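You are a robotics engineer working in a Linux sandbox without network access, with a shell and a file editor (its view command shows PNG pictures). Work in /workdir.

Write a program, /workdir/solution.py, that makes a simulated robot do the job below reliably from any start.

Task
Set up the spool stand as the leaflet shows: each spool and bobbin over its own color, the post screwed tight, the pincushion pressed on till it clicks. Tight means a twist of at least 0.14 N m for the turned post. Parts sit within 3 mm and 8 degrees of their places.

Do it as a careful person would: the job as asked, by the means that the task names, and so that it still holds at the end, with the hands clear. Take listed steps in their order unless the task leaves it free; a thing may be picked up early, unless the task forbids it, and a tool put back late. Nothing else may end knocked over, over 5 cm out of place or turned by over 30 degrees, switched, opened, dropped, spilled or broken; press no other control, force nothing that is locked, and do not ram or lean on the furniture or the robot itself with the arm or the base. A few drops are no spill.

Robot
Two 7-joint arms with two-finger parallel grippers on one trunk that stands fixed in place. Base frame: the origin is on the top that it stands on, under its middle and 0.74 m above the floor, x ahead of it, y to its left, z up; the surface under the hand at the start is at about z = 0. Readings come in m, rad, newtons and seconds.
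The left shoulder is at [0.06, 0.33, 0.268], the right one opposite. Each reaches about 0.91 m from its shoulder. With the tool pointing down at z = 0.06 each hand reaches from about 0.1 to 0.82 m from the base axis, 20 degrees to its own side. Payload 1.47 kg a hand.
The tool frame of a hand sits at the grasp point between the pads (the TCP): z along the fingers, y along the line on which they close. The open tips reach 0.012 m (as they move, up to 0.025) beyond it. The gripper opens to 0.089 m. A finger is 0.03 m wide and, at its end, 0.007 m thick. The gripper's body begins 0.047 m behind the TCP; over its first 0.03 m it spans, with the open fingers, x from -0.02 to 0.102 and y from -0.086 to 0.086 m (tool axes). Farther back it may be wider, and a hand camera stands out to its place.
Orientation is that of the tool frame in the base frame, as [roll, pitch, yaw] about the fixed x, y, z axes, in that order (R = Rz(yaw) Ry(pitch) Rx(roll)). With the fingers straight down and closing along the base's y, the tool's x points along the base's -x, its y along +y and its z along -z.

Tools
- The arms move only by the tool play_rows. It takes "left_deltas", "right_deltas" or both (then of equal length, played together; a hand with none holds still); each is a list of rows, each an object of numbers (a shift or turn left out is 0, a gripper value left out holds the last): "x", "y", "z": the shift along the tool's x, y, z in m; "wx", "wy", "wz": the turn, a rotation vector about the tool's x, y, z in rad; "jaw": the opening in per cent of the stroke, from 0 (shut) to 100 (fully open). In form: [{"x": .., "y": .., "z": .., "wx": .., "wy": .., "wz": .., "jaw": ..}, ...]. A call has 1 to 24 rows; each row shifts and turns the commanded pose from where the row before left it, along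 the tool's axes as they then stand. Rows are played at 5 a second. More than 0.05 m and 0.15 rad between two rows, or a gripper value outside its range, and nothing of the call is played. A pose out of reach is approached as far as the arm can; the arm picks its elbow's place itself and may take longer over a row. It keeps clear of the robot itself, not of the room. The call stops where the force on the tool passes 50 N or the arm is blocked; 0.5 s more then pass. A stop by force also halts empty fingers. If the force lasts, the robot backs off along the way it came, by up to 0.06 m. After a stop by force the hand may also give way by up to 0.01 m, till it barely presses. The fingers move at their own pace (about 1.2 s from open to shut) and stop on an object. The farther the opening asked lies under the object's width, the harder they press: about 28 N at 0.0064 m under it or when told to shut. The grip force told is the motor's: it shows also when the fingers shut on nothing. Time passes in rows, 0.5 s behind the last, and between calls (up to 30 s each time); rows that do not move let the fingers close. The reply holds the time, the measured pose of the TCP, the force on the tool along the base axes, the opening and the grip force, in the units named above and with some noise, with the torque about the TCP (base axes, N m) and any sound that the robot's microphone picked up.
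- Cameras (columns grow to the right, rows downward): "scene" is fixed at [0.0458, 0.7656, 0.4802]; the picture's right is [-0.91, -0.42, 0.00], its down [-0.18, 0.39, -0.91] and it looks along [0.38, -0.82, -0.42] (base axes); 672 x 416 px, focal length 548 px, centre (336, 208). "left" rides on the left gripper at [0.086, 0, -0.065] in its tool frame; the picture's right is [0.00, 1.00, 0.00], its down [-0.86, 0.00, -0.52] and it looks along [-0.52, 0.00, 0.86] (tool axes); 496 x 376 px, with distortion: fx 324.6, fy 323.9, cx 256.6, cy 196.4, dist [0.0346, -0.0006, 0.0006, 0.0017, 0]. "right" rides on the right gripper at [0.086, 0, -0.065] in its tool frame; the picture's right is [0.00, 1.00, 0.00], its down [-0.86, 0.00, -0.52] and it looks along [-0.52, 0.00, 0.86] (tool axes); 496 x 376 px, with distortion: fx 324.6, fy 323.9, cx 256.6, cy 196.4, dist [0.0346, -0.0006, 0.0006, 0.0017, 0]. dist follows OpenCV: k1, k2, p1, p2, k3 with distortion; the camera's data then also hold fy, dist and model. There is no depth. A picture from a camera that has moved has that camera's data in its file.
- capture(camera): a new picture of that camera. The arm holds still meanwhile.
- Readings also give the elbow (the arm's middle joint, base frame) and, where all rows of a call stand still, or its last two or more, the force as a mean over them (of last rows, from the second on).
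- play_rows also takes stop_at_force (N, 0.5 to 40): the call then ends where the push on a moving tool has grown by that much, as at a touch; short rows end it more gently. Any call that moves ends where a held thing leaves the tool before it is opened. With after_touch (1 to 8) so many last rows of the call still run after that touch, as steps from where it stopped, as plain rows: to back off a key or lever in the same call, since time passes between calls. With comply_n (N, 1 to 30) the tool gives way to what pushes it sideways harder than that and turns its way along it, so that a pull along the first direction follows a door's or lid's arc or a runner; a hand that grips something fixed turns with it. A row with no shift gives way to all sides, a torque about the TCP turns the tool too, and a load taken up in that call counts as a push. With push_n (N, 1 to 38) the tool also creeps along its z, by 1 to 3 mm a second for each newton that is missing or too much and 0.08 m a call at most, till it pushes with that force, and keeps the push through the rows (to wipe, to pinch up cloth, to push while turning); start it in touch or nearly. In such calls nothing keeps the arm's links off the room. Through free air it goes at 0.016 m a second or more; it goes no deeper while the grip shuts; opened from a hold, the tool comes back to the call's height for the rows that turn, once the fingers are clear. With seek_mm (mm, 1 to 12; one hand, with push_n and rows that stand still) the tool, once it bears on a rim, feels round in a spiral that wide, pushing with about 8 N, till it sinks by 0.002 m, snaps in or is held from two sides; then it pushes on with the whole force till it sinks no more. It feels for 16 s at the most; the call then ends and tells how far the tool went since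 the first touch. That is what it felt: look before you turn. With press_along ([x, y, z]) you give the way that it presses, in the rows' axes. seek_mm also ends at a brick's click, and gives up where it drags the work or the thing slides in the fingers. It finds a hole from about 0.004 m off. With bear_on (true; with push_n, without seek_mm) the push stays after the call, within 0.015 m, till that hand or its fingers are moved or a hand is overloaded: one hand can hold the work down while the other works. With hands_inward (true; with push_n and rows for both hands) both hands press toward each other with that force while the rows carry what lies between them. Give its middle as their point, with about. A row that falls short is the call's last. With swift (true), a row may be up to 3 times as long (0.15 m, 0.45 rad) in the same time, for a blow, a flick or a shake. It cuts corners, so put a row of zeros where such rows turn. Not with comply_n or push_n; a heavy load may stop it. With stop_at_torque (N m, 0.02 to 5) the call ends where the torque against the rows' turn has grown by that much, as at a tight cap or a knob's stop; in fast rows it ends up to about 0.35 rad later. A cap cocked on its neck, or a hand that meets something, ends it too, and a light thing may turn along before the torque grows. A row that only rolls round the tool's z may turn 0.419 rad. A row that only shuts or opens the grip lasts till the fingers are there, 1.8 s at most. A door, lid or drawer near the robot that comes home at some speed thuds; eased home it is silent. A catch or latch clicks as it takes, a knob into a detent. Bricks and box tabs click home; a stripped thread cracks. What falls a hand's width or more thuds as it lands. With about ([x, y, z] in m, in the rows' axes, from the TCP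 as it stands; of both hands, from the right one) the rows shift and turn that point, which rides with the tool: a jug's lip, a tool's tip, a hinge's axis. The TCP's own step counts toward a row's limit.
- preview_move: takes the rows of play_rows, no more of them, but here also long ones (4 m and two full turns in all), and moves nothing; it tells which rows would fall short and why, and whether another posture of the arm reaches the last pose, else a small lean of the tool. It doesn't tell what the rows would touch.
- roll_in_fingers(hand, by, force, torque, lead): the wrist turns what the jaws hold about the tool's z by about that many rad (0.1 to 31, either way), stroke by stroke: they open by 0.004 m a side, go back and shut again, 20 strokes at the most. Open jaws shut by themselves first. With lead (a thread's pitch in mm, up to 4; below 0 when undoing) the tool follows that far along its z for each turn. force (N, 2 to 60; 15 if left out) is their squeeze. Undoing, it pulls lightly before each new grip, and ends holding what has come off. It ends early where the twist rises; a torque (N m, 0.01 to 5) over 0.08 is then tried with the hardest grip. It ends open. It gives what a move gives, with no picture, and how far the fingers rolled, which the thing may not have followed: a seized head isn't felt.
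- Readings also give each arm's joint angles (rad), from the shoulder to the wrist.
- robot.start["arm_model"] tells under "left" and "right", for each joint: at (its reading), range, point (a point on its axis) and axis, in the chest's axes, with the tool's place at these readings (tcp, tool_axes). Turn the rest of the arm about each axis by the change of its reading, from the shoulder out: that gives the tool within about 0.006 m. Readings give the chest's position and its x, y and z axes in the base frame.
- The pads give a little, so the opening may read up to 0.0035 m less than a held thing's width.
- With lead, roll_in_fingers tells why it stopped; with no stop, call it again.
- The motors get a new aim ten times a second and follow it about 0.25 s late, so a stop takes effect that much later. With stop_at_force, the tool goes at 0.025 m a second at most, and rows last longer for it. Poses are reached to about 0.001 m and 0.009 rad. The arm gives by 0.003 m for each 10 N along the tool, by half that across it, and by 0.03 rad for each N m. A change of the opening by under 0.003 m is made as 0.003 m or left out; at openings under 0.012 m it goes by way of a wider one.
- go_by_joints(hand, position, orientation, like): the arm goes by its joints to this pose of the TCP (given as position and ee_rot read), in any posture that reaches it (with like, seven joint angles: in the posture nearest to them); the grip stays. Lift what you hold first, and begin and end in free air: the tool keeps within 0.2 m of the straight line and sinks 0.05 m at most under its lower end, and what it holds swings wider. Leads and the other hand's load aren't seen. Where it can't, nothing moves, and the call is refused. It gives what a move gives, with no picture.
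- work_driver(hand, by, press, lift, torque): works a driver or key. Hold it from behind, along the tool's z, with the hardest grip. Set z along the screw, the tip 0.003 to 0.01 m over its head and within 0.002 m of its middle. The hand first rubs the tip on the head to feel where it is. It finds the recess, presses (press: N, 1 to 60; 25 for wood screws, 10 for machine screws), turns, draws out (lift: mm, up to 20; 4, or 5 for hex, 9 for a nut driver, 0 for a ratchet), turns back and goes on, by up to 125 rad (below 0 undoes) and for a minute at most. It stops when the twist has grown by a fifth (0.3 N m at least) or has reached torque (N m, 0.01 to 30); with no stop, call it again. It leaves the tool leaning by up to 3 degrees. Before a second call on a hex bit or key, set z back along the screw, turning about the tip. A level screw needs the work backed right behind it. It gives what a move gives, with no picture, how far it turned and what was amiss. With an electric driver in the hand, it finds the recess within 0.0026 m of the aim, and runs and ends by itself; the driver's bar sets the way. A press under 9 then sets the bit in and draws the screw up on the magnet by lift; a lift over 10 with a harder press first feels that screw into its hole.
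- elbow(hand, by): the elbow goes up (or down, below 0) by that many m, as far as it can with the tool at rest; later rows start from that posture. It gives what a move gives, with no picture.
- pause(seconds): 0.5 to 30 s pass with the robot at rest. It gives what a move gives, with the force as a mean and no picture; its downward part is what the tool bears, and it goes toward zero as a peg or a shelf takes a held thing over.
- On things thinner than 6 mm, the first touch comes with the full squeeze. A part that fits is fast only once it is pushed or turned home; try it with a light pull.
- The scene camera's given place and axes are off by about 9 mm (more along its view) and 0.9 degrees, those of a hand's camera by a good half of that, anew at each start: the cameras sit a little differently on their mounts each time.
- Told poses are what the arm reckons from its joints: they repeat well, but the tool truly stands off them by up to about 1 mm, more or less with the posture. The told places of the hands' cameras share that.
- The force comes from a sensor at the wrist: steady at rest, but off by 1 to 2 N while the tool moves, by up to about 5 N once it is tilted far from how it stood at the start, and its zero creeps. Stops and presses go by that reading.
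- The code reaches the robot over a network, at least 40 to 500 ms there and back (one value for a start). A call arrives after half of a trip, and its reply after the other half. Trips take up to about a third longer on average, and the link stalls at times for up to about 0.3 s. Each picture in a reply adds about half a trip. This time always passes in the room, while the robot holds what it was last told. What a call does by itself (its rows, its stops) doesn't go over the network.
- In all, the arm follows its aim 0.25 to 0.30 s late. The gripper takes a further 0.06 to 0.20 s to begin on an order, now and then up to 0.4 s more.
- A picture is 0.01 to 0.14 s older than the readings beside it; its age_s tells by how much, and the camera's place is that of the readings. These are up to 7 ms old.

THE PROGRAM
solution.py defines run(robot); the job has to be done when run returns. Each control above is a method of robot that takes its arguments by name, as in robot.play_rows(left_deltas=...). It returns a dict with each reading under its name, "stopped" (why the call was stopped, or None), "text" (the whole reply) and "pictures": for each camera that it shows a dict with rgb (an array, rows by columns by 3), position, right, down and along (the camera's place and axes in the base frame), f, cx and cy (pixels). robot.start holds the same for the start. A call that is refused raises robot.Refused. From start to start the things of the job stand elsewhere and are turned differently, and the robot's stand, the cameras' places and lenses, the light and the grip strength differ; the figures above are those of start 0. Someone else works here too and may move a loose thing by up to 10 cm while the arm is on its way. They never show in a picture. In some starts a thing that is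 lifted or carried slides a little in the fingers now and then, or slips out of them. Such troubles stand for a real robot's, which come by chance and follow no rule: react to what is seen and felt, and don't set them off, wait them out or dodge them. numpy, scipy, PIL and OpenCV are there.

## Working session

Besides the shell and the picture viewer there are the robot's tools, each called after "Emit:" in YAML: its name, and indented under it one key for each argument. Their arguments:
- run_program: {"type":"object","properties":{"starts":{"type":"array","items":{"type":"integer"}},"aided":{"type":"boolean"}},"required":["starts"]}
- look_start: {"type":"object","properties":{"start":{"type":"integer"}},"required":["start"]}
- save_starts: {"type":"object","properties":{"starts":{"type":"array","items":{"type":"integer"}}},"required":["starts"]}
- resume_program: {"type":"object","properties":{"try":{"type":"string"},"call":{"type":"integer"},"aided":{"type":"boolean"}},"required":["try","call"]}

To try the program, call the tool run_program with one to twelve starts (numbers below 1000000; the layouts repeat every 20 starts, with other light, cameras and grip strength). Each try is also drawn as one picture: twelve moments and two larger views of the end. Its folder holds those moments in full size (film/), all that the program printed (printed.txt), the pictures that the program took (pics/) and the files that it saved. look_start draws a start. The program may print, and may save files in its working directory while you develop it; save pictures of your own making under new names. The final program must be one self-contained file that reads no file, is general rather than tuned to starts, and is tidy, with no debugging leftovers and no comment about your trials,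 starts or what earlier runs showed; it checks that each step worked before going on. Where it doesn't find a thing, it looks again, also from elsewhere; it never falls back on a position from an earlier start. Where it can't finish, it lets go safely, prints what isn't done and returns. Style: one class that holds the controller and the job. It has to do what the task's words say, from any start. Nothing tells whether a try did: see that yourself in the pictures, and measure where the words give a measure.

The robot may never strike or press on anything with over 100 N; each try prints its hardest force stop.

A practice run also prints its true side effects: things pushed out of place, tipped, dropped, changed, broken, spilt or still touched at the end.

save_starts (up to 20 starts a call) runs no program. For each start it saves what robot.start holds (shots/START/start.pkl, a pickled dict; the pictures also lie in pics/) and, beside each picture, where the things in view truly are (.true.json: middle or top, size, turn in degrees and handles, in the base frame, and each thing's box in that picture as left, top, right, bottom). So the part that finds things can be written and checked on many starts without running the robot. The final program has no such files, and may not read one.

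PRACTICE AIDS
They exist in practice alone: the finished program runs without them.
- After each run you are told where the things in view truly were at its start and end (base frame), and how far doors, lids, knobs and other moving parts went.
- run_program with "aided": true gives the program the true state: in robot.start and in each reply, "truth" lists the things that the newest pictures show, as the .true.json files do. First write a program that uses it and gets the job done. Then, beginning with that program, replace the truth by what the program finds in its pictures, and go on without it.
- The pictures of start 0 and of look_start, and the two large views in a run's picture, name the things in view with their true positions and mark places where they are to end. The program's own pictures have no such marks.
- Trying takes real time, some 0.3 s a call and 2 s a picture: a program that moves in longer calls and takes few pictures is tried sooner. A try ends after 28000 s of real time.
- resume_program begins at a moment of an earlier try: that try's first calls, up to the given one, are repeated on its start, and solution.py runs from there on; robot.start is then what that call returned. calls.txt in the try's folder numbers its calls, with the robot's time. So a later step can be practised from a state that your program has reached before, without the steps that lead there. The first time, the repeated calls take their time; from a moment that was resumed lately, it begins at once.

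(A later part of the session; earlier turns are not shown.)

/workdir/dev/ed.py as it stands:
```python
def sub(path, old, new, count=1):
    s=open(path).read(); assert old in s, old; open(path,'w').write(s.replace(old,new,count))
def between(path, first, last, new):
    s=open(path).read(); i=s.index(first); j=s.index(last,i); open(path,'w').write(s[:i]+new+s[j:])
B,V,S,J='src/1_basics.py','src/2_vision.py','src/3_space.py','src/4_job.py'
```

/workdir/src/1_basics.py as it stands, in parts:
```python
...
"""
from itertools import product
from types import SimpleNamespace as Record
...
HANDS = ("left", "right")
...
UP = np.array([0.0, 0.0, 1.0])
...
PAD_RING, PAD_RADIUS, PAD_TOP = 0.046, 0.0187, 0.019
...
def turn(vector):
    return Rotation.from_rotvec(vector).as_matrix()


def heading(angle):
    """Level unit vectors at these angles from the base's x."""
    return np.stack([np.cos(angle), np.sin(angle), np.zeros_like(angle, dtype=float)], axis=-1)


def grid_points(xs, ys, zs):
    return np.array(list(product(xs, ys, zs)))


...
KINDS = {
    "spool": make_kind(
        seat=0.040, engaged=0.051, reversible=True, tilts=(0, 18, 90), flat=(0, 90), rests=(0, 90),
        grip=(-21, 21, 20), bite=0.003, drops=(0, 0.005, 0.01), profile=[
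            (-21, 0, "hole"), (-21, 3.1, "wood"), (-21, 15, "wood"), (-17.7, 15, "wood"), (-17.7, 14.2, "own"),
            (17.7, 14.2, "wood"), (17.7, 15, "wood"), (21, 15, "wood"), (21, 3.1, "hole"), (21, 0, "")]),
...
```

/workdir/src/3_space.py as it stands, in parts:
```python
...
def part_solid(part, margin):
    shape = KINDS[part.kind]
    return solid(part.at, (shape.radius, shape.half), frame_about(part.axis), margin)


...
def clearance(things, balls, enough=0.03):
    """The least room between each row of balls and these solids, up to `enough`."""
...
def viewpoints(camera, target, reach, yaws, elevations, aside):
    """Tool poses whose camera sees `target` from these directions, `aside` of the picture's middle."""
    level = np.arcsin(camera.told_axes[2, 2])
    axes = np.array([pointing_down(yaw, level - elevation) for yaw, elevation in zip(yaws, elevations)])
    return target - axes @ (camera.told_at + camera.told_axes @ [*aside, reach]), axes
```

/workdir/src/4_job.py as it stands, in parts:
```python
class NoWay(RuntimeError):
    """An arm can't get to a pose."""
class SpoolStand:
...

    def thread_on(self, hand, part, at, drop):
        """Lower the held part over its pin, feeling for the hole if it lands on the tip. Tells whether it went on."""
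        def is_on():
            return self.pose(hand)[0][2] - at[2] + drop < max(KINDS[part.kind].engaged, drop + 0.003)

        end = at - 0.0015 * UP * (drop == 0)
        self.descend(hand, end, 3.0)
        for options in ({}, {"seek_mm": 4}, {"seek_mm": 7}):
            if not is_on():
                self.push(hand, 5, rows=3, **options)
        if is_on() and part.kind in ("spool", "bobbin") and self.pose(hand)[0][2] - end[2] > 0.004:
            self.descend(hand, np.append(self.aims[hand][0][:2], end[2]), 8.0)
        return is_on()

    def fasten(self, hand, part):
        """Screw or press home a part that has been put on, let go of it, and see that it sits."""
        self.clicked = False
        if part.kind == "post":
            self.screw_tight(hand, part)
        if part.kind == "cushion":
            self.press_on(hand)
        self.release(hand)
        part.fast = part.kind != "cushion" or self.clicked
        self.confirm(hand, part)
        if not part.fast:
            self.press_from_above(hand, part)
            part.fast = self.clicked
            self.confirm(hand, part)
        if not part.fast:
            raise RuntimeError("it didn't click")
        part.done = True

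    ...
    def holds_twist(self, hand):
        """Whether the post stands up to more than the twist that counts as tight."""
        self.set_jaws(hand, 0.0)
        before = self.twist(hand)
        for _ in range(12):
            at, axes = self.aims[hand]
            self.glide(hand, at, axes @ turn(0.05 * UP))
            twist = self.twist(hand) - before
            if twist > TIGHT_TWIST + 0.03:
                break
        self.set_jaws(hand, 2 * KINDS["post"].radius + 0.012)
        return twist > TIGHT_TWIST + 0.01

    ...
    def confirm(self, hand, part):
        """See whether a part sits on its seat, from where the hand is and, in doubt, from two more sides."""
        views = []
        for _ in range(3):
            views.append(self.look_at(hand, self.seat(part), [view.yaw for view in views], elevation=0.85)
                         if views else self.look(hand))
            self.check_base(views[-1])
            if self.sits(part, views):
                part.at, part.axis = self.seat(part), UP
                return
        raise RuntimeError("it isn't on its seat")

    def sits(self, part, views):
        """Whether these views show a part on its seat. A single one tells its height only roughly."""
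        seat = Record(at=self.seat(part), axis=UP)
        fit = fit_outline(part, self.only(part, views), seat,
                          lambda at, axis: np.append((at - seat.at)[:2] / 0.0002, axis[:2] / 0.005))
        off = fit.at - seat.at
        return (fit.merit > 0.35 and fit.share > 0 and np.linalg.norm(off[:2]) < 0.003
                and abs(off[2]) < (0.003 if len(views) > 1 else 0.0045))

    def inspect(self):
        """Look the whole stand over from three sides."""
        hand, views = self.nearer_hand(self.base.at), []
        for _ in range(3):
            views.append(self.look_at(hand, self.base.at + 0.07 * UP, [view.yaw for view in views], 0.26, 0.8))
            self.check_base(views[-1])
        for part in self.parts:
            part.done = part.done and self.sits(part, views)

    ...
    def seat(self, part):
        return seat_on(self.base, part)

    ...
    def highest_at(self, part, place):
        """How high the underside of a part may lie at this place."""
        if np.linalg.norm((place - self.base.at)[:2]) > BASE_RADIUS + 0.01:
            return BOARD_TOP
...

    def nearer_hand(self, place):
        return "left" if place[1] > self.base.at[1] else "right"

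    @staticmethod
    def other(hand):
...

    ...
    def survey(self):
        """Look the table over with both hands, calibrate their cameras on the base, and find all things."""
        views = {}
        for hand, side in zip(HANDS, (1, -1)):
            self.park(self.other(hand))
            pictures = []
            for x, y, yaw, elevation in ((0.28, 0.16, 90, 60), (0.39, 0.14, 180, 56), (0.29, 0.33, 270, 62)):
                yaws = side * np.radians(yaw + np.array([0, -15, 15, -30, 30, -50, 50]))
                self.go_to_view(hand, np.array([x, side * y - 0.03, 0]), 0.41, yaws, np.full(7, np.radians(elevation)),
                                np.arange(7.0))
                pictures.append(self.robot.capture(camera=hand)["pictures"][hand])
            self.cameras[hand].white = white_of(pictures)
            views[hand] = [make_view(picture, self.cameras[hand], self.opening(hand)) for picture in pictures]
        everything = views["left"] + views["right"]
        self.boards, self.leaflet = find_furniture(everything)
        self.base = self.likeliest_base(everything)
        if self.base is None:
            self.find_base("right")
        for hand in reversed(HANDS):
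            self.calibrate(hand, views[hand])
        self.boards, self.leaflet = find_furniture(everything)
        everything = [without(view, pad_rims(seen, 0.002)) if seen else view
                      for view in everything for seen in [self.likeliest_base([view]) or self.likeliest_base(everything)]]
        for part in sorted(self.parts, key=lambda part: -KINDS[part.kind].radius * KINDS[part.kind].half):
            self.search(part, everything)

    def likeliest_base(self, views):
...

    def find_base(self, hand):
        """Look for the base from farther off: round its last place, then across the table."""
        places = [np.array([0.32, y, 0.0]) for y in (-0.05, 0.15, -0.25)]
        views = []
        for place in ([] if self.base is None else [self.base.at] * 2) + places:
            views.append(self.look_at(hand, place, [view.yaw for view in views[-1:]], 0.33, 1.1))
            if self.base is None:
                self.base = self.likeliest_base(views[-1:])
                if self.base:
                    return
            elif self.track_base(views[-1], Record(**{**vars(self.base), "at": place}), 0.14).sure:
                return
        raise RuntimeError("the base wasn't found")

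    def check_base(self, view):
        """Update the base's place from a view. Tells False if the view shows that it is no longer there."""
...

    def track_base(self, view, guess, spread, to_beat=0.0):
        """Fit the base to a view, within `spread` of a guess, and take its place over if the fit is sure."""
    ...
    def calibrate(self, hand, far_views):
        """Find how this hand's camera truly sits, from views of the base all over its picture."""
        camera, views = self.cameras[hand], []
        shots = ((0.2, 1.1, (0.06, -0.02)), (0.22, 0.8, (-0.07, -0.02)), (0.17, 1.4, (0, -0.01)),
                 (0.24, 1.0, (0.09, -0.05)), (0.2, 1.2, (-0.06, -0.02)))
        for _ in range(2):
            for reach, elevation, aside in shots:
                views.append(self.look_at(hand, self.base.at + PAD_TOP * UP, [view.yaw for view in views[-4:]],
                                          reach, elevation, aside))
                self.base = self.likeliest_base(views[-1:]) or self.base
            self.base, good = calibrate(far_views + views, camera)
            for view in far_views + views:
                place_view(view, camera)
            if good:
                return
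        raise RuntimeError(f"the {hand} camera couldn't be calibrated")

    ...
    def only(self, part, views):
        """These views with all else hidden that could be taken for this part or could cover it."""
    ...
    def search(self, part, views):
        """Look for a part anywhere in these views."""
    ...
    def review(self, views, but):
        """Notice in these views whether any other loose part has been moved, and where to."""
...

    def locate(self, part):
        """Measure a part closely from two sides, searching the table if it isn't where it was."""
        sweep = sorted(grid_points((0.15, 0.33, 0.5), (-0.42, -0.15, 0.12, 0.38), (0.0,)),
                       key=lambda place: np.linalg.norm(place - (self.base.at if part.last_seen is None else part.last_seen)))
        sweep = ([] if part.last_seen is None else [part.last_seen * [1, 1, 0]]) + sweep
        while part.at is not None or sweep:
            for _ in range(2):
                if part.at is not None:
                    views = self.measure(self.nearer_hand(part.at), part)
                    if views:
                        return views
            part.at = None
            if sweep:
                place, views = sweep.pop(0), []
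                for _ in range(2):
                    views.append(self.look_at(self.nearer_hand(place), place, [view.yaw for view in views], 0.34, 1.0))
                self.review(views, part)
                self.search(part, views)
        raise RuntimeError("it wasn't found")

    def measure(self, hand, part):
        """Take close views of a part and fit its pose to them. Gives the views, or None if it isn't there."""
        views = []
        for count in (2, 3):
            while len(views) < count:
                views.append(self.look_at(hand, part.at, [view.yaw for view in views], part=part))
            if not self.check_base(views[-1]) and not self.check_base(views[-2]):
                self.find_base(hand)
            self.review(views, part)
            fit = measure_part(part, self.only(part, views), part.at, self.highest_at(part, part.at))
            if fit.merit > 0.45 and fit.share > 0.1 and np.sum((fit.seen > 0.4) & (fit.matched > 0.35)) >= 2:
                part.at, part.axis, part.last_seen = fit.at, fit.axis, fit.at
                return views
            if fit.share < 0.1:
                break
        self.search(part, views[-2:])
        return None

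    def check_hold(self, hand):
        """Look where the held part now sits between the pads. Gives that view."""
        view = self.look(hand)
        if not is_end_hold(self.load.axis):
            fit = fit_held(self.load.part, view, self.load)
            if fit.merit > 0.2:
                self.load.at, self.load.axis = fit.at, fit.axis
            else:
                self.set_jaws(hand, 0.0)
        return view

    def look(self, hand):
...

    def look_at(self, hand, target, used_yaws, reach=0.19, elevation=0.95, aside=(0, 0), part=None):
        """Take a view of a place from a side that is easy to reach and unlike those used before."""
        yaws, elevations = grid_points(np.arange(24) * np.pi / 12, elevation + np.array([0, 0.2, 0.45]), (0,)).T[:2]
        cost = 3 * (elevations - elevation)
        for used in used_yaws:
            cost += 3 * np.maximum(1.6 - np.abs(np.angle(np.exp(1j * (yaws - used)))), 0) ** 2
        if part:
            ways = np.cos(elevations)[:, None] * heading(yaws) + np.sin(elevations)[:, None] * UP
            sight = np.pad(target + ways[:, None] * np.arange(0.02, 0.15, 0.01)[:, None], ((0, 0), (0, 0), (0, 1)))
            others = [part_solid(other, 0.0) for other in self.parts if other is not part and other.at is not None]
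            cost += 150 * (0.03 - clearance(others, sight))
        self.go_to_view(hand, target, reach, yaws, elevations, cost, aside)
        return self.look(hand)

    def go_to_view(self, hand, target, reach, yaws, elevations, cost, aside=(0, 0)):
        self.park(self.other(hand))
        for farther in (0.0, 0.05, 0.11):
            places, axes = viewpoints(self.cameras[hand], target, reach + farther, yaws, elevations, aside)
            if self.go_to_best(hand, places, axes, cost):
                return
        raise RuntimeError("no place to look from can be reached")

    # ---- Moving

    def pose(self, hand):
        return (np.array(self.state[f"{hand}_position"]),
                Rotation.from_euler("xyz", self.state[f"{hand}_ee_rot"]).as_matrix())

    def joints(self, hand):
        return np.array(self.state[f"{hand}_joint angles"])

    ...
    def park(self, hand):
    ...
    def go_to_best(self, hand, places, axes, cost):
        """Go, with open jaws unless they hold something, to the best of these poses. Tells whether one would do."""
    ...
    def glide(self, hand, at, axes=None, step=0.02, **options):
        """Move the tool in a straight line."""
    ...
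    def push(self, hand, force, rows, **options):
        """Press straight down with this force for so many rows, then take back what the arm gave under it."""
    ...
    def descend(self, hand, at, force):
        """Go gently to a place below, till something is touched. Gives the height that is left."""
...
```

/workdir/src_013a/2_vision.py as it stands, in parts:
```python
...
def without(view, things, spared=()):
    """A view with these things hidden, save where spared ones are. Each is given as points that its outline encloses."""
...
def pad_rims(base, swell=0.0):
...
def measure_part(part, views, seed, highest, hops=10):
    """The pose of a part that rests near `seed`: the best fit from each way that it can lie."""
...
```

```bash
cd /workdir && cat > /tmp/e2.py <<'E'
exec(open('dev/ed.py').read())
sub(J,'''        everything = [without(view, pad_rims(seen, 0.002)) if seen else view
                      for view in everything for seen in [self.likeliest_base([view]) or self.likeliest_base(everything)]]
''','''        sightings = filter(None, (self.likeliest_base([view]) for view in everything))
        pads = [pad for base in sightings for pad in pad_rims(base, 0.001)]
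        everything = [without(view, pads) for view in everything]
''')
# 2
sub(J,'''        return (fit.merit > 0.35 and fit.share > 0 and np.linalg.norm(off[:2]) < 0.003
                and abs(off[2]) < (0.003 if len(views) > 1 else 0.0045))
''','''        return (fit.merit > 0.35 and fit.share > 0 and np.linalg.norm(off[:2]) < 0.003
                and -0.006 < off[2] < (0.003 if len(views) > 1 else 0.0045))
''')
# 3
sub(J,'''        for _ in range(12):
            at, axes = self.aims[hand]
            self.glide(hand, at, axes @ turn(0.05 * UP))
''','''        for step in [0.02] * 6 + [0.05] * 10:
            at, axes = self.aims[hand]
            self.glide(hand, at, axes @ turn(step * UP))
''')
# 4
sub(J,'''        for options in ({}, {"seek_mm": 4}, {"seek_mm": 7}):
            if not is_on():
                self.push(hand, 5, rows=3, **options)
''','''        for options in ({}, {"seek_mm": 4}, {"seek_mm": 7}):
            if not is_on():
                self.push(hand, 5, rows=3 if options else 6, **options)
''')
E
python /tmp/e2.py; grep -h -A9 "> thread_on .* pincushion" runs/012_start*/log.txt | cut -c1-130 | grep -v "^--" | awk '/> thread_on/{print ""} /play/{printf "%s\n",$0}' | head -90
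```

```text
   #276 t786 play l 16 {'stop_at_force': 3.0} p[361.4 -17.2 155. ] w51.2 F[0.3 1.2 0.3] q[ 0.89  0.06 -0.04  2.2   0.    0.89  0.0
   #277 t788 play l 5 {'stop_at_force': 3.0} p[361.4 -17.3 155.1] w51.2 F[0.3 1.3 0.5] q[ 0.89  0.06 -0.04  2.2   0.    0.89  0.06
   #278 t790 play l 3 {'push_n': 5, 'press_along': [0.0, -0.0, 1.0]} p[361.7 -17.3 154.6] w51.2 F[-0.5  3.4  6. ] q[ 0.89  0.06 -0
   #279 t791 play l 1  p[360.7 -17.3 155.4] w51.2 F[1.1 1.6 0. ] q[ 0.89  0.06 -0.04  2.2   0.    0.89  0.07]   
   #280 t795 play l 3 {'push_n': 5, 'press_along': [-0.0, 0.0, 1.0], 'seek_mm': 4} p[361.5 -16.8 147.3] w51.2 F[0.3 0.6 0.8] q[ 0.
   #281 t797 play l 8 {'push_n': 24, 'press_along': [-0.0, -0.0, 1.0]} p[362.8 -17.9 146.2] w51.2 F[-7.3  8.7 23.4] q[ 0.89  0.07 
   #282 t798 play l 1  p[362.  -16.8 146.2] w51.2 F[-1.2  2.1  3.3] q[ 0.88  0.07 -0.03  2.22  0.    0.85  0.06]   

   #299 t725 play l 16 {'stop_at_force': 3.0} p[ 218.7 -108.3  147.5] w50.8 F[-0.3  0.7  0.7] q[ 1.12  0.09  0.1   2.18 -0.01  0.8
   #300 t727 play l 8 {'push_n': 24, 'press_along': [0.0, -0.0, 1.0]} p[ 219.4 -110.   146.3] w50.8 F[-2.9 10.5 24.4] q[ 1.12  0.0
   #301 t728 play l 1  p[ 218.9 -108.6  146.3] w50.8 F[ 1.3 -0.3  0.1] q[ 1.12  0.09  0.11  2.19 -0.02  0.86 -0.08]   
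   #302 t729 play l 1  p[ 218.6 -108.4  145.3] w75.2 F[-0.2  0.6  0.4] q[ 1.12  0.09  0.11  2.18 -0.01  0.87 -0.08]   
   #303 t730 play l 3  p[ 218.4 -108.1  160.6] w75.2 F[-0.4  0.9  0.2] q[ 1.11  0.07  0.11  2.16 -0.01  0.92 -0.08]   
   #304 t732 play l 3  p[ 218.9 -108.6  211.6] w75.2 F[-0.2  0.9  0.2] q[ 1.1   0.01  0.12  2.08  0.    1.05 -0.09]   

   #262 t728 play r 16 {'stop_at_force': 3.0} p[322.7 -76.2 154.6] w50.8 F[-0.6 -0.7  0.4] q[ 0.75 -0.25  0.02  2.52  0.    0.87 -
   #263 t729 play r 4 {'stop_at_force': 3.0} p[322.8 -76.3 154.3] w50.8 F[-0.7 -0.9 -0.2] q[ 0.75 -0.25  0.02  2.53  0.    0.87 -0
   #264 t732 play r 8 {'push_n': 24, 'press_along': [0.0, -0.0, 1.0]} p[323.7 -75.2 146.7] w50.8 F[-8.4 -8.2 24.9] q[ 0.75 -0.24  
   #265 t733 play r 1  p[322.9 -76.7 146.2] w50.8 F[-0.5 -1.3 -2.1] q[ 0.74 -0.24  0.02  2.54  0.01  0.83 -0.02]   
   #266 t735 play r 1  p[323.  -76.6 147.2] w75.3 F[-0.3  0.   0.2] q[ 0.74 -0.24  0.02  2.54  0.01  0.84 -0.03]   
   #267 t737 play r 4  p[322.6 -76.5 162.1] w75.3 F[-0.4 -0.1  0.1] q[ 0.74 -0.26  0.02  2.52  0.01  0.89 -0.03]   
   #268 t738 play r 3  p[322.5 -76.5 212.4] w75.3 F[-0.3  0.   0.2] q[ 0.74 -0.34  0.03  2.43  0.01  1.05 -0.03]   

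   #335 t851 play r 16 {'stop_at_force': 3.0} p[269.6 -11.4 154.7] w50.8 F[ 0.1 -0.2 -0.7] q[ 0.96 -0.2   0.03  2.48  0.01  0.86 -
   #336 t853 play r 5 {'stop_at_force': 3.0} p[269.5 -11.2 148.5] w50.8 F[-0.1 -0.5 -0.9] q[ 0.96 -0.18  0.03  2.48  0.01  0.84 -0
   #337 t855 play r 8 {'push_n': 24, 'press_along': [-0.0, -0.0, 1.0]} p[270.2 -10.3 146.9] w50.8 F[ -8.  -11.4  23.8] q[ 0.96 -0.
   #338 t856 play r 1  p[269.8 -11.1 146.8] w50.8 F[ 0.5 -0.4 -3. ] q[ 0.96 -0.18  0.03  2.49  0.01  0.83 -0.06]   
   #339 t858 play r 1  p[270.3 -10.7 147.2] w75.3 F[ 0.1  0.2 -0.1] q[ 0.96 -0.18  0.04  2.48  0.    0.84 -0.06]   
   #340 t859 play r 3  p[269.8 -11.  162.3] w75.3 F[ 0.3  0.2 -0.4] q[ 0.95 -0.21  0.04  2.46  0.    0.89 -0.06]   
   #341 t861 play r 3  p[270.  -10.5 213.2] w75.3 F[ 0.2  0.2 -0.3] q[ 0.95 -0.28  0.04  2.37  0.01  1.04 -0.06]   

   #376 t1017 play r 16 {'stop_at_force': 3.0} p[ 223.9 -118.9  156.5] w49.6 F[-0.5 -2.5 -0.7] q[ 0.86 -0.65  0.05  2.82  0.04  0.
   #377 t1019 play r 6 {'stop_at_force': 3.0} p[ 223.9 -119.   156.4] w49.6 F[-0.7 -2.4 -0.3] q[ 0.86 -0.65  0.05  2.82  0.04  0.9
   #378 t1020 play r 3 {'push_n': 5, 'press_along': [-0.0, 0.0, 1.0]} p[ 223.7 -119.2  153.8] w49.6 F[-0.3 -1.2 -1.4] q[ 0.86 -0.6
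   #379 t1022 play r 1  p[ 223.8 -119.2  153.1] w49.6 F[-0.7 -2.4 -1.5] q[ 0.86 -0.65  0.05  2.83  0.04  0.96  0.09]   
   #380 t1028 play r 3 {'push_n': 5, 'press_along': [-0.0, 0.0, 1.0], 'seek_mm': 4} p[ 224.5 -121.6  149.9] w49.6 F[-1.8  2.1 -0.7
   #381 t1031 play r 8 {'push_n': 24, 'press_along': [-0.02, 0.01, 1.0]} p[ 224.3 -119.1  147. ] w49.6 F[-11.6  -2.1  22.4] q[ 0.8
   #382 t1032 play r 1  p[ 225.2 -121.   147.6] w49.6 F[-2.4  2.1  0.6] q[ 0.85 -0.66  0.05  2.86  0.05  0.92  0.08]   

   #281 t762 play r 16 {'stop_at_force': 3.0} p[262.9  39.3 154.9] w51.1 F[-2.2  0.3 -0.1] q[ 0.97 -0.06  0.1   2.34  0.01  0.87  
   #282 t764 play r 6 {'stop_at_force': 3.0} p[263.2  39.6 155.2] w51.1 F[-1.6  0.4  0.3] q[ 0.97 -0.06  0.1   2.34  0.01  0.87  0
   #283 t765 play r 3 {'push_n': 5, 'press_along': [-0.0, 0.0, 1.0]} p[262.8  39.2 151.2] w51.1 F[-1.7  0.4 -0.6] q[ 0.96 -0.06  0
   #284 t766 play r 1  p[262.7  39.  151. ] w51.1 F[-1.4  0.6 -0.5] q[ 0.96 -0.06  0.1   2.34  0.01  0.86  0.02]   
   #285 t784 play r 3 {'push_n': 5, 'press_along': [-0.0, -0.0, 1.0], 'seek_mm': 4} p[262.   40.1 147.5] w51.1 F[-0.1 -2.4  2.8] q
   #286 t785 play r 1  p[261.9  40.1 147.7] w51.1 F[ 0.  -2.   1.2] q[ 0.95 -0.05  0.12  2.34 -0.    0.85  0.03]   
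   #287 t788 play r 8 {'push_n': 24, 'press_along': [0.0, -0.01, 1.0]} p[263.6  43.3 146.8] w51.1 F[-4.8 -8.1 24.4] q[ 0.95 -0.04 
   #288 t789 play r 1  p[262.7  40.4 146.1] w51.1 F[-0.3 -2.9  0.8] q[ 0.95 -0.05  0.13  2.35  0.    0.84  0.03]   

   #344 t820 play l 16 {'stop_at_force': 3.0} p[306.2 -94.  146.9] w50.8 F[ 0.3 -0.3  0.7] q[ 1.    0.16  0.05  2.09 -0.01  0.89 -
   #345 t822 play l 8 {'push_n': 24, 'press_along': [-0.0, -0.0, 1.0]} p[307.1 -95.2 145.7] w50.8 F[-4.6  8.2 22.7] q[ 1.    0.16 
   #346 t823 play l 1  p[306.3 -94.3 145.6] w50.8 F[-0.3 -0.3  3.8] q[ 0.99  0.16  0.05  2.09 -0.01  0.88  0.  ]   
   #347 t824 play l 1  p[306.2 -94.  143.8] w75.2 F[0.1 0.3 0. ] q[ 0.99  0.16  0.05  2.1  -0.01  0.88  0.  ]   
   #348 t826 play l 4  p[306.  -93.6 158.3] w75.2 F[ 0.3  0.2 -0.2] q[ 0.99  0.14  0.06  2.08 -0.01  0.92 -0.  ]   
   #349 t827 play l 3  p[306.1 -93.4 209. ] w75.2 F[-0.2  0.2  0.2] q[ 0.98  0.08  0.06  2.   -0.    1.05 -0.  ]   

   #380 t845 play l 16 {'stop_at_force': 3.0} p[ 258.3 -117.8  154.2] w50.0 F[-1.2  0.2  1. ] q[ 1.11  0.15  0.04  2.08 -0.01  0.9
   #381 t847 play l 5 {'stop_at_force': 3.0} p[ 258.2 -117.8  154.1] w50.0 F[-1.1  0.4  1.1] q[ 1.11  0.15  0.04  2.08 -0.01  0.91
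   #382 t848 play l 3 {'push_n': 5, 'press_along': [-0.0, -0.0, 1.0]} p[ 258.3 -117.5  151.6] w50.0 F[-0.9  0.   0.1] q[ 1.11  0.1
   #383 t849 play l 1  p[ 258.3 -117.5  151.9] w50.0 F[-1.   0.2  0.2] q[ 1.11  0.15  0.04  2.09 -0.01  0.9   0.11]   
   #384 t857 play l 3 {'push_n': 5, 'press_along': [-0.0, -0.0, 1.0], 'seek_mm': 4} p[ 257.9 -118.   146.9] w50.0 F[-0.6  0.6  2. 
   #385 t860 play l 8 {'push_n': 24, 'press_along': [0.0, 0.0, 1.0]} p[ 258.3 -118.7  145.5] w50.0 F[-6.  12.6 24.4] q[ 1.1   0.16
   #386 t860 play l 1  p[ 258.  -118.3  145.5] w50.0 F[-1.7  2.3  2.5] q[ 1.1   0.16  0.06  2.1  -0.02  0.88  0.12]   

   #317 t857 play l 16 {'stop_at_force': 3.0} p[321.5 -15.9 154.5] w50.3 F[-1.2  0.1  0.4] q[ 0.95 -0.02 -0.02  2.29 -0.    0.87 -
   #318 t858 play l 6 {'stop_at_force': 3.0} p[321.4 -15.6 153.8] w50.3 F[-0.9  0.1 -0.9] q[ 0.95 -0.02 -0.02  2.29 -0.    0.87 -0
   #319 t859 play l 3 {'push_n': 5, 'press_along': [0.0, 0.0, 1.0]} p[321.2 -15.8 147.9] w50.3 F[-1.1  0.4 -0.1] q[ 0.94 -0.01 -0.
   #320 t860 play l 1  p[321.1 -15.7 147.8] w50.3 F[-0.8  0.1 -0.7] q[ 0.94 -0.01 -0.02  2.3  -0.    0.85 -0.12]   
   #321 t863 play l 8 {'push_n': 24, 'press_along': [0.0, 0.0, 1.0]} p[321.5 -16.9 146.1] w50.3 F[-9.5  9.3 23.8] q[ 0.94 -0.01 -0
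   #322 t864 play l 1  p[321.1 -15.8 146. ] w50.3 F[-1.2  1.2  0.7] q[ 0.94 -0.02 -0.02  2.31  0.    0.84 -0.12]   
   #323 t866 play l 1  p[321.3 -15.7 146.1] w74.8 F[-0.8 -0.3 -0.2] q[ 0.94 -0.01 -0.02  2.31  0.    0.84 -0.13]   

   #318 t776 play r 16 {'stop_at_force': 3.0} p[ 195.6 -136.2  154.3] w50.8 F[-1.   0.   0.2] q[ 0.91 -0.8   0.05  2.91  0.04  1.0
   #319 t778 play r 6 {'stop_at_force': 3.0} p[ 196.  -136.1  154.1] w50.8 F[-0.5 -0.1 -0.4] q[ 0.91 -0.8   0.05  2.91  0.04  1.03
   #320 t779 play r 3 {'push_n': 5, 'press_along': [-0.0, 0.0, 1.0]} p[ 196.1 -136.1  148.1] w50.8 F[-0.8  0.1 -0.3] q[ 0.91 -0.79
   #321 t780 play r 1  p[ 196.1 -136.1  148.2] w50.8 F[-0.6  0.1 -0.4] q[ 0.91 -0.79  0.05  2.92  0.04  1.01 -0.12]   
   #322 t782 play r 8 {'push_n': 24, 'press_along': [-0.0, 0.0, 1.0]} p[ 196.2 -135.5  146. ] w50.8 F[ -5.2 -11.5  23.8] q[ 0.91 -
   #323 t783 play r 1  p[ 196.1 -136.3  146.2] w50.8 F[-0.2  1.2 -5.2] q[ 0.91 -0.79  0.05  2.93  0.04  1.   -0.12]   
   #324 t785 play r 1  p[ 196.1 -136.4  146.1] w75.1 F[-0.5  0.5  0.3] q[ 0.91 -0.79  0.05  2.93  0.04  1.   -0.12]   
```

```bash
cd /workdir && cat > /tmp/e3.py <<'E'
exec(open('dev/ed.py').read())
sub(B,'from itertools import product','from contextlib import suppress\nfrom itertools import product')
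between(J,'    def thread_on(','    def fasten(','''    def thread_on(self, hand, part, at, drop):
        """Lower the held part over its pin, feeling for the hole if it lands on the tip. Tells whether it went on."""
        def height():
            return self.pose(hand)[0][2] - at[2]

        def is_past_tip():
            return height() < max(KINDS[part.kind].engaged - drop, 0.003)

        end = at - 0.008 * UP * (drop == 0)
        self.descend(hand, end, 3.0)
        for options in ({}, {"seek_mm": 4}, {"seek_mm": 7}):
            if not is_past_tip():
                self.push(hand, 5, rows=3 if options else 6, **options)
        if is_past_tip() and part.kind in ("spool", "bobbin") and height() > 0.003:
            self.descend(hand, np.append(self.aims[hand][0][:2], end[2]), 8.0)
        met_nothing = height() < -0.007
        return is_past_tip() and not met_nothing

''')
sub(J,'''self.look_at(hand, self.seat(part), [view.yaw for view in views], elevation=0.85)''','''self.look_at([hand], self.seat(part), views, elevation=0.85)''')
sub(J,'''        hand, views = self.nearer_hand(self.base.at), []
        for _ in range(3):
            views.append(self.look_at(hand, self.base.at + 0.07 * UP, [view.yaw for view in views], 0.26, 0.8))
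''','''        hands, views = self.hands_for(self.base.at), []
        for _ in range(3):
            views.append(self.look_at(hands, self.base.at + 0.07 * UP, views, 0.26, 0.8))
''')
sub(J,'''    def nearer_hand(self, place):
        return "left" if place[1] > self.base.at[1] else "right"
''','''    def hands_for(self, place):
        """Both hands, first the one on this place's side of the base."""
        return HANDS if place[1] > self.base.at[1] else HANDS[::-1]
''')
sub(J,'''            views.append(self.look_at(hand, place, [view.yaw for view in views[-1:]], 0.33, 1.1))
            if self.base is None:
                self.base = self.likeliest_base(views[-1:])
                if self.base:
                    return
            elif self.track_base(views[-1], Record(**{**vars(self.base), "at": place}), 0.14).sure:
                return
''','''            with suppress(NoWay):
                views = [self.look_at([hand], place, views, 0.33, 1.1)]
                if self.base is None:
                    self.base = self.likeliest_base(views)
                    if self.base:
                        return
                elif self.track_base(views[0], Record(**{**vars(self.base), "at": place}), 0.14).sure:
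                    return
''')
sub(J,'''                views.append(self.look_at(hand, self.base.at + PAD_TOP * UP, [view.yaw for view in views[-4:]],
                                          reach, elevation, aside))
''','''                views.append(self.look_at([hand], self.base.at + PAD_TOP * UP, views[-4:], reach, elevation, aside))
''')
between(J,'    def locate(','    def check_hold(','''    def locate(self, part):
        """Measure a part closely, searching the table outward from where it was if it isn't there. Gives the views."""
        start = (self.base.at if part.last_seen is None else part.last_seen) * [1, 1, 0]
        places = sorted([start, *grid_points((0.15, 0.33, 0.5), (-0.42, -0.15, 0.12, 0.38), (0.0,))],
                        key=lambda place: np.linalg.norm(place - start))
        for place in [None, *places]:
            with suppress(NoWay):
                if place is not None:
                    self.look_round(place, part)
                for _ in range(2):
                    views = None if part.at is None else self.measure(part)
                    if views:
                        return views
            part.at = None
        raise RuntimeError("it wasn't found")

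    def look_round(self, place, part):
        """Search the table round a place for a part, from two sides."""
        views = []
        for _ in range(2):
            views.append(self.look_at(self.hands_for(place), place, views, 0.34, 1.0))
        self.review(views, part)
        self.search(part, views)

    def measure(self, part):
        """Take close views of a part and fit its pose to them. Gives the views, or None if it isn't there."""
        hands, views = self.hands_for(part.at), []
        for count in (2, 3):
            while len(views) < count:
                views.append(self.look_at(hands, part.at, views, part=part))
            if not self.check_base(views[-1]) and not self.check_base(views[-2]):
                self.find_base(hands[0])
            self.review(views, part)
            fit = measure_part(part, self.only(part, views), part.at, self.highest_at(part, part.at))
            if fit.merit > 0.45 and fit.share > 0.1 and np.sum((fit.seen > 0.4) & (fit.matched > 0.35)) >= 2:
                part.at, part.axis, part.last_seen = fit.at, fit.axis, fit.at
                return views
            if fit.share < 0.1:
                break
        self.search(part, views[-2:])
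        return None

''')
between(J,'    def look_at(','    # ---- Moving','''    def look_at(self, hands, target, earlier, reach=0.19, elevation=0.95, aside=(0, 0), part=None):
        """View a place with the first of these hands that can, from an easy side unlike those of earlier views."""
        yaws, elevations = grid_points(np.arange(24) * np.pi / 12, elevation + np.array([0, 0.2, 0.45]), (0,)).T[:2]
        cost = 3 * (elevations - elevation)
        for view in earlier:
            cost += 3 * np.maximum(1.6 - np.abs(np.angle(np.exp(1j * (yaws - view.yaw)))), 0) ** 2
        if part:
            ways = np.cos(elevations)[:, None] * heading(yaws) + np.sin(elevations)[:, None] * UP
            sight = np.pad(target + ways[:, None] * np.arange(0.02, 0.15, 0.01)[:, None], ((0, 0), (0, 0), (0, 1)))
            others = [part_solid(other, 0.0) for other in self.parts if other is not part and other.at is not None]
            cost += 150 * (0.03 - clearance(others, sight))
        for hand in hands:
            if self.go_to_view(hand, target, reach, yaws, elevations, cost, aside):
                return self.look(hand)
        raise NoWay("no place to look from can be reached")

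    def go_to_view(self, hand, target, reach, yaws, elevations, cost, aside=(0, 0)):
        """Go to the best of these viewpoints, farther off if need be. Tells whether one would do."""
        self.park(self.other(hand))
        return any(self.go_to_best(hand, *viewpoints(self.cameras[hand], target, reach + farther, yaws, elevations, aside), cost)
                   for farther in (0.0, 0.05, 0.11))

''')
E
python /tmp/e3.py; grep -n "nearer_hand\|look_at(" src/4_job.py dev/p1.py; cat dev/p1.py
```

```text
src/4_job.py:261:            views.append(self.look_at([hand], self.seat(part), views, elevation=0.85)
src/4_job.py:282:            views.append(self.look_at(hands, self.base.at + 0.07 * UP, views, 0.26, 0.8))
src/4_job.py:469:                views = [self.look_at([hand], place, views, 0.33, 1.1)]
src/4_job.py:509:                views.append(self.look_at([hand], self.base.at + PAD_TOP * UP, views[-4:], reach, elevation, aside))
src/4_job.py:570:            views.append(self.look_at(self.hands_for(place), place, views, 0.34, 1.0))
src/4_job.py:579:                views.append(self.look_at(hands, part.at, views, part=part))
src/4_job.py:607:    def look_at(self, hands, target, earlier, reach=0.19, elevation=0.95, aside=(0, 0), part=None):
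dev/p1.py:42:        for _ in range(2): v.append(s.look_at(h,p.at,[x.yaw for x in v],part=p))
# kinematic dry run of the job on true layouts (no vision)
exec(open('dev/data.py').read())
import traceback
class Fake:
    class Refused(Exception): pass
    def __init__(s,layout):
        s.start=pickle.load(open(f'shots/{layout}/start.pkl','rb')); s.st={k:v for k,v in s.start.items() if k not in('pictures','arm_model')}
        s.arms={h:make_arm(s.start,h) for h in HANDS}; s.n=0; s.width=None
    def put(s,h,q):
        (at,),(ax,),_,_=forward(s.arms[h],q[None]); s.st={**s.st,f'{h}_position':at.tolist(),f'{h}_ee_rot':Rotation.from_matrix(ax).as_euler('xyz').tolist(),f'{h}_joint angles':q.tolist(),'stopped':None,'text':'snap',f'{h}_contact_force':[0,0,0]}
    def go_by_joints(s,hand,position,orientation,like):
        s.n+=1; s.put(hand,np.array(like)); return s.st
    def play_rows(s,left_deltas=None,right_deltas=None,**o):
        s.n+=1; h='left' if left_deltas else 'right'; q=np.array(s.st[f'{h}_joint angles']); (at,),(ax,),_,_=forward(s.arms[h],q[None])
        for r in left_deltas or right_deltas:
            at=at+ax@[r.get(k,0) for k in 'xyz']; ax=ax@turn([r.get('w'+k,0) for k in 'xyz'])
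            (q,),(ok,)=inverse(s.arms[h],at[None],ax[None],q[None],rounds=12)
            if not ok and VERB: print('   !! row unreachable',np.round(at,3),np.round(q,2))
            if 'jaw' in r: s.st={**s.st,f'{h}_grip_width':r['jaw']/100*STROKE if r['jaw'] else s.width}
        s.put(h,q); return s.st
class Dry(SpoolStand):
    def survey(s):
        T=truth(s.layout); rng=np.random.default_rng(s.seed)
        b=T['spool stand base']; s.base=Record(at=np.array(b['centre'])*[1,1,0],yaw=rng.uniform(0,6.3),order=1)
        l=T['spool stand leaflet']; yaw=np.radians(l['yaw']+90); s.leaflet=Record(at=np.array(l['centre'])*[1,1,0]-0.0965*heading(yaw),yaw=yaw)
        s.boards=[Record(at=np.array(T[n]['centre'])*[1,1,0],yaw=np.radians(T[n]['yaw']),size=z) for n,z in zip(('quilting thread board','pincushion board'),BOARD_SIZES)]
        for p in s.parts:
            t=T.get({'post':'turned post','cushion':'tomato pincushion','spool':p.colour+' quilting spool','bobbin':p.name}[p.kind])
            if t is None: p.done=True; p.at=s.seat(p); continue
            pass; ti=np.radians(t['tilt']); p.at=np.array(t['centre'])
            az=np.radians(t['yaw']) if p.kind=='post' else rng.uniform(0,6.3)
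            if 10<t['tilt']<60:
                bd=s.boards[0]; loc=(p.at-bd.at)@turn(bd.yaw*UP); k=np.argmax(np.abs(loc[:2])-np.divide(bd.size,2)); az=bd.yaw+k*np.pi/2+(loc[k]<0)*np.pi
            p.axis=np.sin(ti)*heading(az)+np.cos(ti)*UP; p.at[2]=max(p.at[2],hang(p.kind,p.axis)); p.last_seen=p.at
        s.park('right'); s.park('left')
    def install(s,p):
        if not p.done: super().install(p)
    def look(s,h):
        a=s.pose(h)[1]@s.cameras[h].told_axes; return Record(yaw=np.arctan2(-a[1,2],-a[0,2]))
    def measure(s,h,p):
        v=[]
        for _ in range(2): v.append(s.look_at(h,p.at,[x.yaw for x in v],part=p))
        return v
    def grip(s,hand,part,grasp,views):
        s.robot.width=held_width(part.kind,grasp.hold.axis); s.park(s.other(hand))
        s.travel(hand,grasp.at+HOVER*UP,grasp.axes,grasp.joints,grasp.opening); s.glide(hand,grasp.at); s.set_jaws(hand,0)
        s.load=Record(hand=hand,part=part,at=grasp.hold.at,axis=grasp.hold.axis); part.last_seen,part.at=part.at,None
    def plan(s,part,goals):
        t=time.process_time(); p=super().plan(part,goals); ac=lambda x: np.degrees(np.arccos(np.clip(x,-1,1)))
        if VERB or p is None or p.cost>3 and not(part.kind=='post' and p.cost<6.5 and p.placing.goal.tilt==0):
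            print('  ',part.name.ljust(13),'tilt %3.0f'%ac(part.axis[2]),'NONE' if p is None else p.hand[0]+' cost %.1f+%.1f lean %2.0f->%2.0f open %.0f hold %s drop %.0f %s'%(p.grasp.cost,p.placing.cost,ac(-p.grasp.axes[2,2]),ac(-p.placing.axes[2,2]),p.grasp.opening*1e3,np.round(p.grasp.hold.at[::2]*1e3),p.placing.drop*1e3,'seat' if p.placing.goal.on_stand else 'rest %s %.0f'%(np.round(p.placing.goal.at,2),np.degrees(p.placing.goal.tilt))),'%.0fs'%(time.process_time()-t))
        return p
    def set_down(s,h,p,pl):
        super().set_down(h,p,pl)
        if 0<pl.goal.tilt<0.8: p.at=pl.goal.at+(KINDS[p.kind].half-hang(p.kind,pl.way))*UP; p.axis=UP
    def check_hold(s,h): return s.look(h)
    def check_base(s,v): return True
    def sits(s,p,v): return True
    def screw_tight(s,*a): s.load=None; a[1].at,a[1].axis=s.seat(a[1]),UP
    def press_on(s,*a): pass
TRIES=5
VERB=len(sys.argv)>3
for L in eval(sys.argv[1]):
    r=Fake(L); d=Dry(r); d.layout=L; d.seed=int(sys.argv[2])*100+L; t=time.time(); print('== layout',L)
    try: d.run()
    except Exception: traceback.print_exc()
    print('   calls',r.n,'time %.0f'%(time.time()-t),flush=True)
```

```bash
cd /workdir && python - <<'E'
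exec(open('dev/ed.py').read())
P='dev/p1.py'
sub(P,'''    def measure(s,h,p):
        v=[]
        for _ in range(2): v.append(s.look_at(h,p.at,[x.yaw for x in v],part=p))''','''    def thread_on(s,h,p,at,drop): s.glide(h,at); return True
    def measure(s,p):
        v=[]
        for _ in range(2): v.append(s.look_at(s.hands_for(p.at),p.at,v,part=p))''')
E
(timeout 500 python dev/p1.py "[0,13]" 1 v > /tmp/d1.txt 2>&1 &) ; timeout 500 python dev/p1.py "[18,19]" 1 v; sleep 5; cat /tmp/d1.txt
```

```text
== layout 18
   post          tilt  91 r cost 0.1+0.1 lean  1-> 0 open 39 hold [34. 22.] drop 0 rest [ 0.33 -0.14  0.02] 90 7s
   post          tilt  90 r cost 0.1+0.1 lean  0-> 0 open 39 hold [34. 22.] drop 0 rest [ 0.33 -0.14  0.02] 90 4s
   post          tilt  90 r cost 0.1+0.1 lean  0-> 0 open 39 hold [34. 22.] drop 0 rest [ 0.33 -0.14  0.02] 90 4s
   post          tilt  90 r cost 0.1+0.1 lean  0-> 0 open 39 hold [34. 22.] drop 0 rest [ 0.33 -0.14  0.02] 90 4s
   post          tilt  90 r cost 0.1+0.1 lean  0-> 0 open 39 hold [34. 22.] drop 0 rest [ 0.33 -0.14  0.02] 90 4s
   red spool     tilt   0 l cost 0.1+0.2 lean  8-> 8 open 43 hold [-0. 22.] drop 0 seat 9s
The red spool is in place.
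   yellow spool  tilt   0 l cost 0.1+0.2 lean  8-> 8 open 43 hold [-0. 22.] drop 0 seat 6s
The yellow spool is in place.
   blue spool    tilt   0 l cost 0.1+0.2 lean  0-> 0 open 43 hold [-0. 22.] drop 0 seat 7s
The blue spool is in place.
   red bobbin    tilt   0 l cost 1.5+0.4 lean  0-> 0 open 33 hold [-0. 22.] drop 0 seat 4s
The red bobbin is in place.
   yellow bobbin tilt   0 l cost 1.2+0.4 lean  8-> 8 open 33 hold [ 3. 22.] drop 0 seat 5s
The yellow bobbin is in place.
   blue bobbin   tilt  41 l cost 1.7+0.0 lean 19->22 open 33 hold [12. 20.] drop 0 rest [0.32 0.18 0.02] 38 19s
   blue bobbin   tilt   0 l cost 1.2+0.4 lean  0-> 0 open 33 hold [-0. 22.] drop 0 seat 4s
The blue bobbin is in place.
   post          tilt  90 r cost 0.1+0.1 lean  0-> 0 open 39 hold [34. 22.] drop 0 rest [ 0.33 -0.14  0.02] 90 4s
   post          tilt  90 r cost 0.1+0.1 lean  0-> 0 open 39 hold [34. 22.] drop 0 rest [ 0.33 -0.14  0.02] 90 4s
   post          tilt  90 r cost 0.1+0.1 lean  0-> 0 open 39 hold [34. 22.] drop 0 rest [ 0.33 -0.14  0.02] 90 4s
   post          tilt  90 r cost 0.1+0.1 lean  0-> 0 open 39 hold [34. 22.] drop 0 rest [ 0.33 -0.14  0.02] 90 4s
   post          tilt  90 r cost 0.1+0.1 lean  0-> 0 open 39 hold [34. 22.] drop 0 rest [ 0.33 -0.14  0.02] 90 4s
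Not done: post, pincushion.
   calls 288 time 109
== layout 19
   post          tilt  90 r cost 2.8+0.5 lean 23->68 open 39 hold [29.  7.] drop 0 rest [ 0.34 -0.42  0.05] 0 1s
   post          tilt   0 r cost 0.1+0.1 lean  0-> 0 open 39 hold [ 0. 47.] drop 0 seat 0s
The post is in place.
   red spool     tilt   0 l cost 0.1+0.2 lean  8-> 8 open 43 hold [-0. 22.] drop 0 seat 6s
The red spool is in place.
   yellow spool  tilt   0 l cost 0.1+0.3 lean  8-> 8 open 43 hold [-0. 22.] drop 0 seat 6s
The yellow spool is in place.
   blue spool    tilt   0 l cost 0.1+0.2 lean  8-> 8 open 43 hold [-0. 22.] drop 0 seat 6s
The blue spool is in place.
   red bobbin    tilt   0 l cost 1.2+0.4 lean  0-> 0 open 33 hold [-0. 22.] drop 0 seat 3s
The red bobbin is in place.
   yellow bobbin tilt  90 l cost 1.2+0.1 lean 15->37 open 33 hold [ 3. 22.] drop 0 rest [0.27 0.1  0.02] 38 14s
   yellow bobbin tilt   0 l cost 1.2+0.4 lean  0-> 0 open 33 hold [-0. 22.] drop 0 seat 3s
The yellow bobbin is in place.
   blue bobbin   tilt   0 r cost 1.2+0.5 lean  0-> 0 open 33 hold [-0. 22.] drop 0 seat 3s
The blue bobbin is in place.
   pincushion    tilt   0 r cost 0.8+0.0 lean 23->23 open 64 hold [ 2. 17.] drop 0 rest [ 0.32 -0.22  0.03] 0 4s
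   pincushion    tilt   0 r cost 0.1+0.1 lean  0-> 0 open 64 hold [ 0. 15.] drop 0 seat 0s
The pincushion is in place.
The spool stand is set up.
   calls 192 time 56
== layout 0
   post          tilt  94 r cost 3.1+0.4 lean 26->68 open 39 hold [29.  7.] drop 0 rest [ 0.37 -0.17  0.06] 0 3s
   post          tilt   0 r cost 0.0+0.1 lean  0-> 0 open 39 hold [ 0. 47.] drop 0 seat 0s
The post is in place.
   red spool     tilt  90 l cost 1.9+0.4 lean 52->38 open 43 hold [-3. 20.] drop 0 seat 10s
The red spool is in place.
   yellow spool  tilt   0 l cost 0.1+0.2 lean  8-> 8 open 43 hold [-0. 22.] drop 0 seat 5s
The yellow spool is in place.
   blue spool    tilt  90 l cost 2.3+0.3 lean 60->30 open 43 hold [-3. 22.] drop 0 seat 12s
The blue spool is in place.
   red bobbin    tilt  36 l cost 1.9+0.4 lean 36-> 0 open 33 hold [12. 22.] drop 0 seat 13s
The red bobbin is in place.
   yellow bobbin tilt   0 l cost 2.1+0.4 lean 15->15 open 33 hold [12. 22.] drop 0 seat 5s
The yellow bobbin is in place.
   blue bobbin   tilt  35 l cost 2.5+0.6 lean 10->45 open 33 hold [12. 22.] drop 0 seat 16s
The blue bobbin is in place.
   pincushion    tilt   0 l cost 0.2+0.1 lean  0-> 0 open 64 hold [ 0. 15.] drop 0 seat 0s
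The pincushion is in place.
The spool stand is set up.
   calls 160 time 74
== layout 13
   post          tilt  98 r cost 2.6+0.4 lean 34->68 open 39 hold [29.  6.] drop 0 rest [ 0.38 -0.23  0.06] 0 3s
   post          tilt   0 r cost 0.1+0.1 lean  0-> 0 open 39 hold [ 0. 47.] drop 0 seat 0s
The post is in place.
   red spool     tilt   0 l cost 0.1+0.2 lean  8-> 8 open 43 hold [-0. 22.] drop 0 seat 8s
The red spool is in place.
   yellow spool  tilt  17 l cost 0.1+0.2 lean 10-> 8 open 43 hold [-0. 22.] drop 0 seat 6s
The yellow spool is in place.
   blue spool    tilt   0 l cost 0.1+0.3 lean  8-> 8 open 43 hold [-0. 22.] drop 0 seat 6s
The blue spool is in place.
   red bobbin    tilt   0 r cost 1.2+0.4 lean  0-> 0 open 33 hold [-0. 22.] drop 0 seat 4s
The red bobbin is in place.
   yellow bobbin tilt   0 l cost 1.2+0.4 lean  0-> 0 open 33 hold [-0. 22.] drop 0 seat 3s
The yellow bobbin is in place.
   blue bobbin   tilt   0 l cost 1.2+0.5 lean  0-> 0 open 33 hold [-0. 22.] drop 0 seat 4s
The blue bobbin is in place.
   pincushion    tilt  76 r cost 1.0+0.2 lean 46->30 open 64 hold [ 3. 17.] drop 0 rest [ 0.33 -0.2   0.03] 0 2s
   pincushion    tilt   0 r cost 0.1+0.1 lean  0-> 0 open 64 hold [ 0. 15.] drop 0 seat 0s
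The pincushion is in place.
The spool stand is set up.
   calls 173 time 46
```

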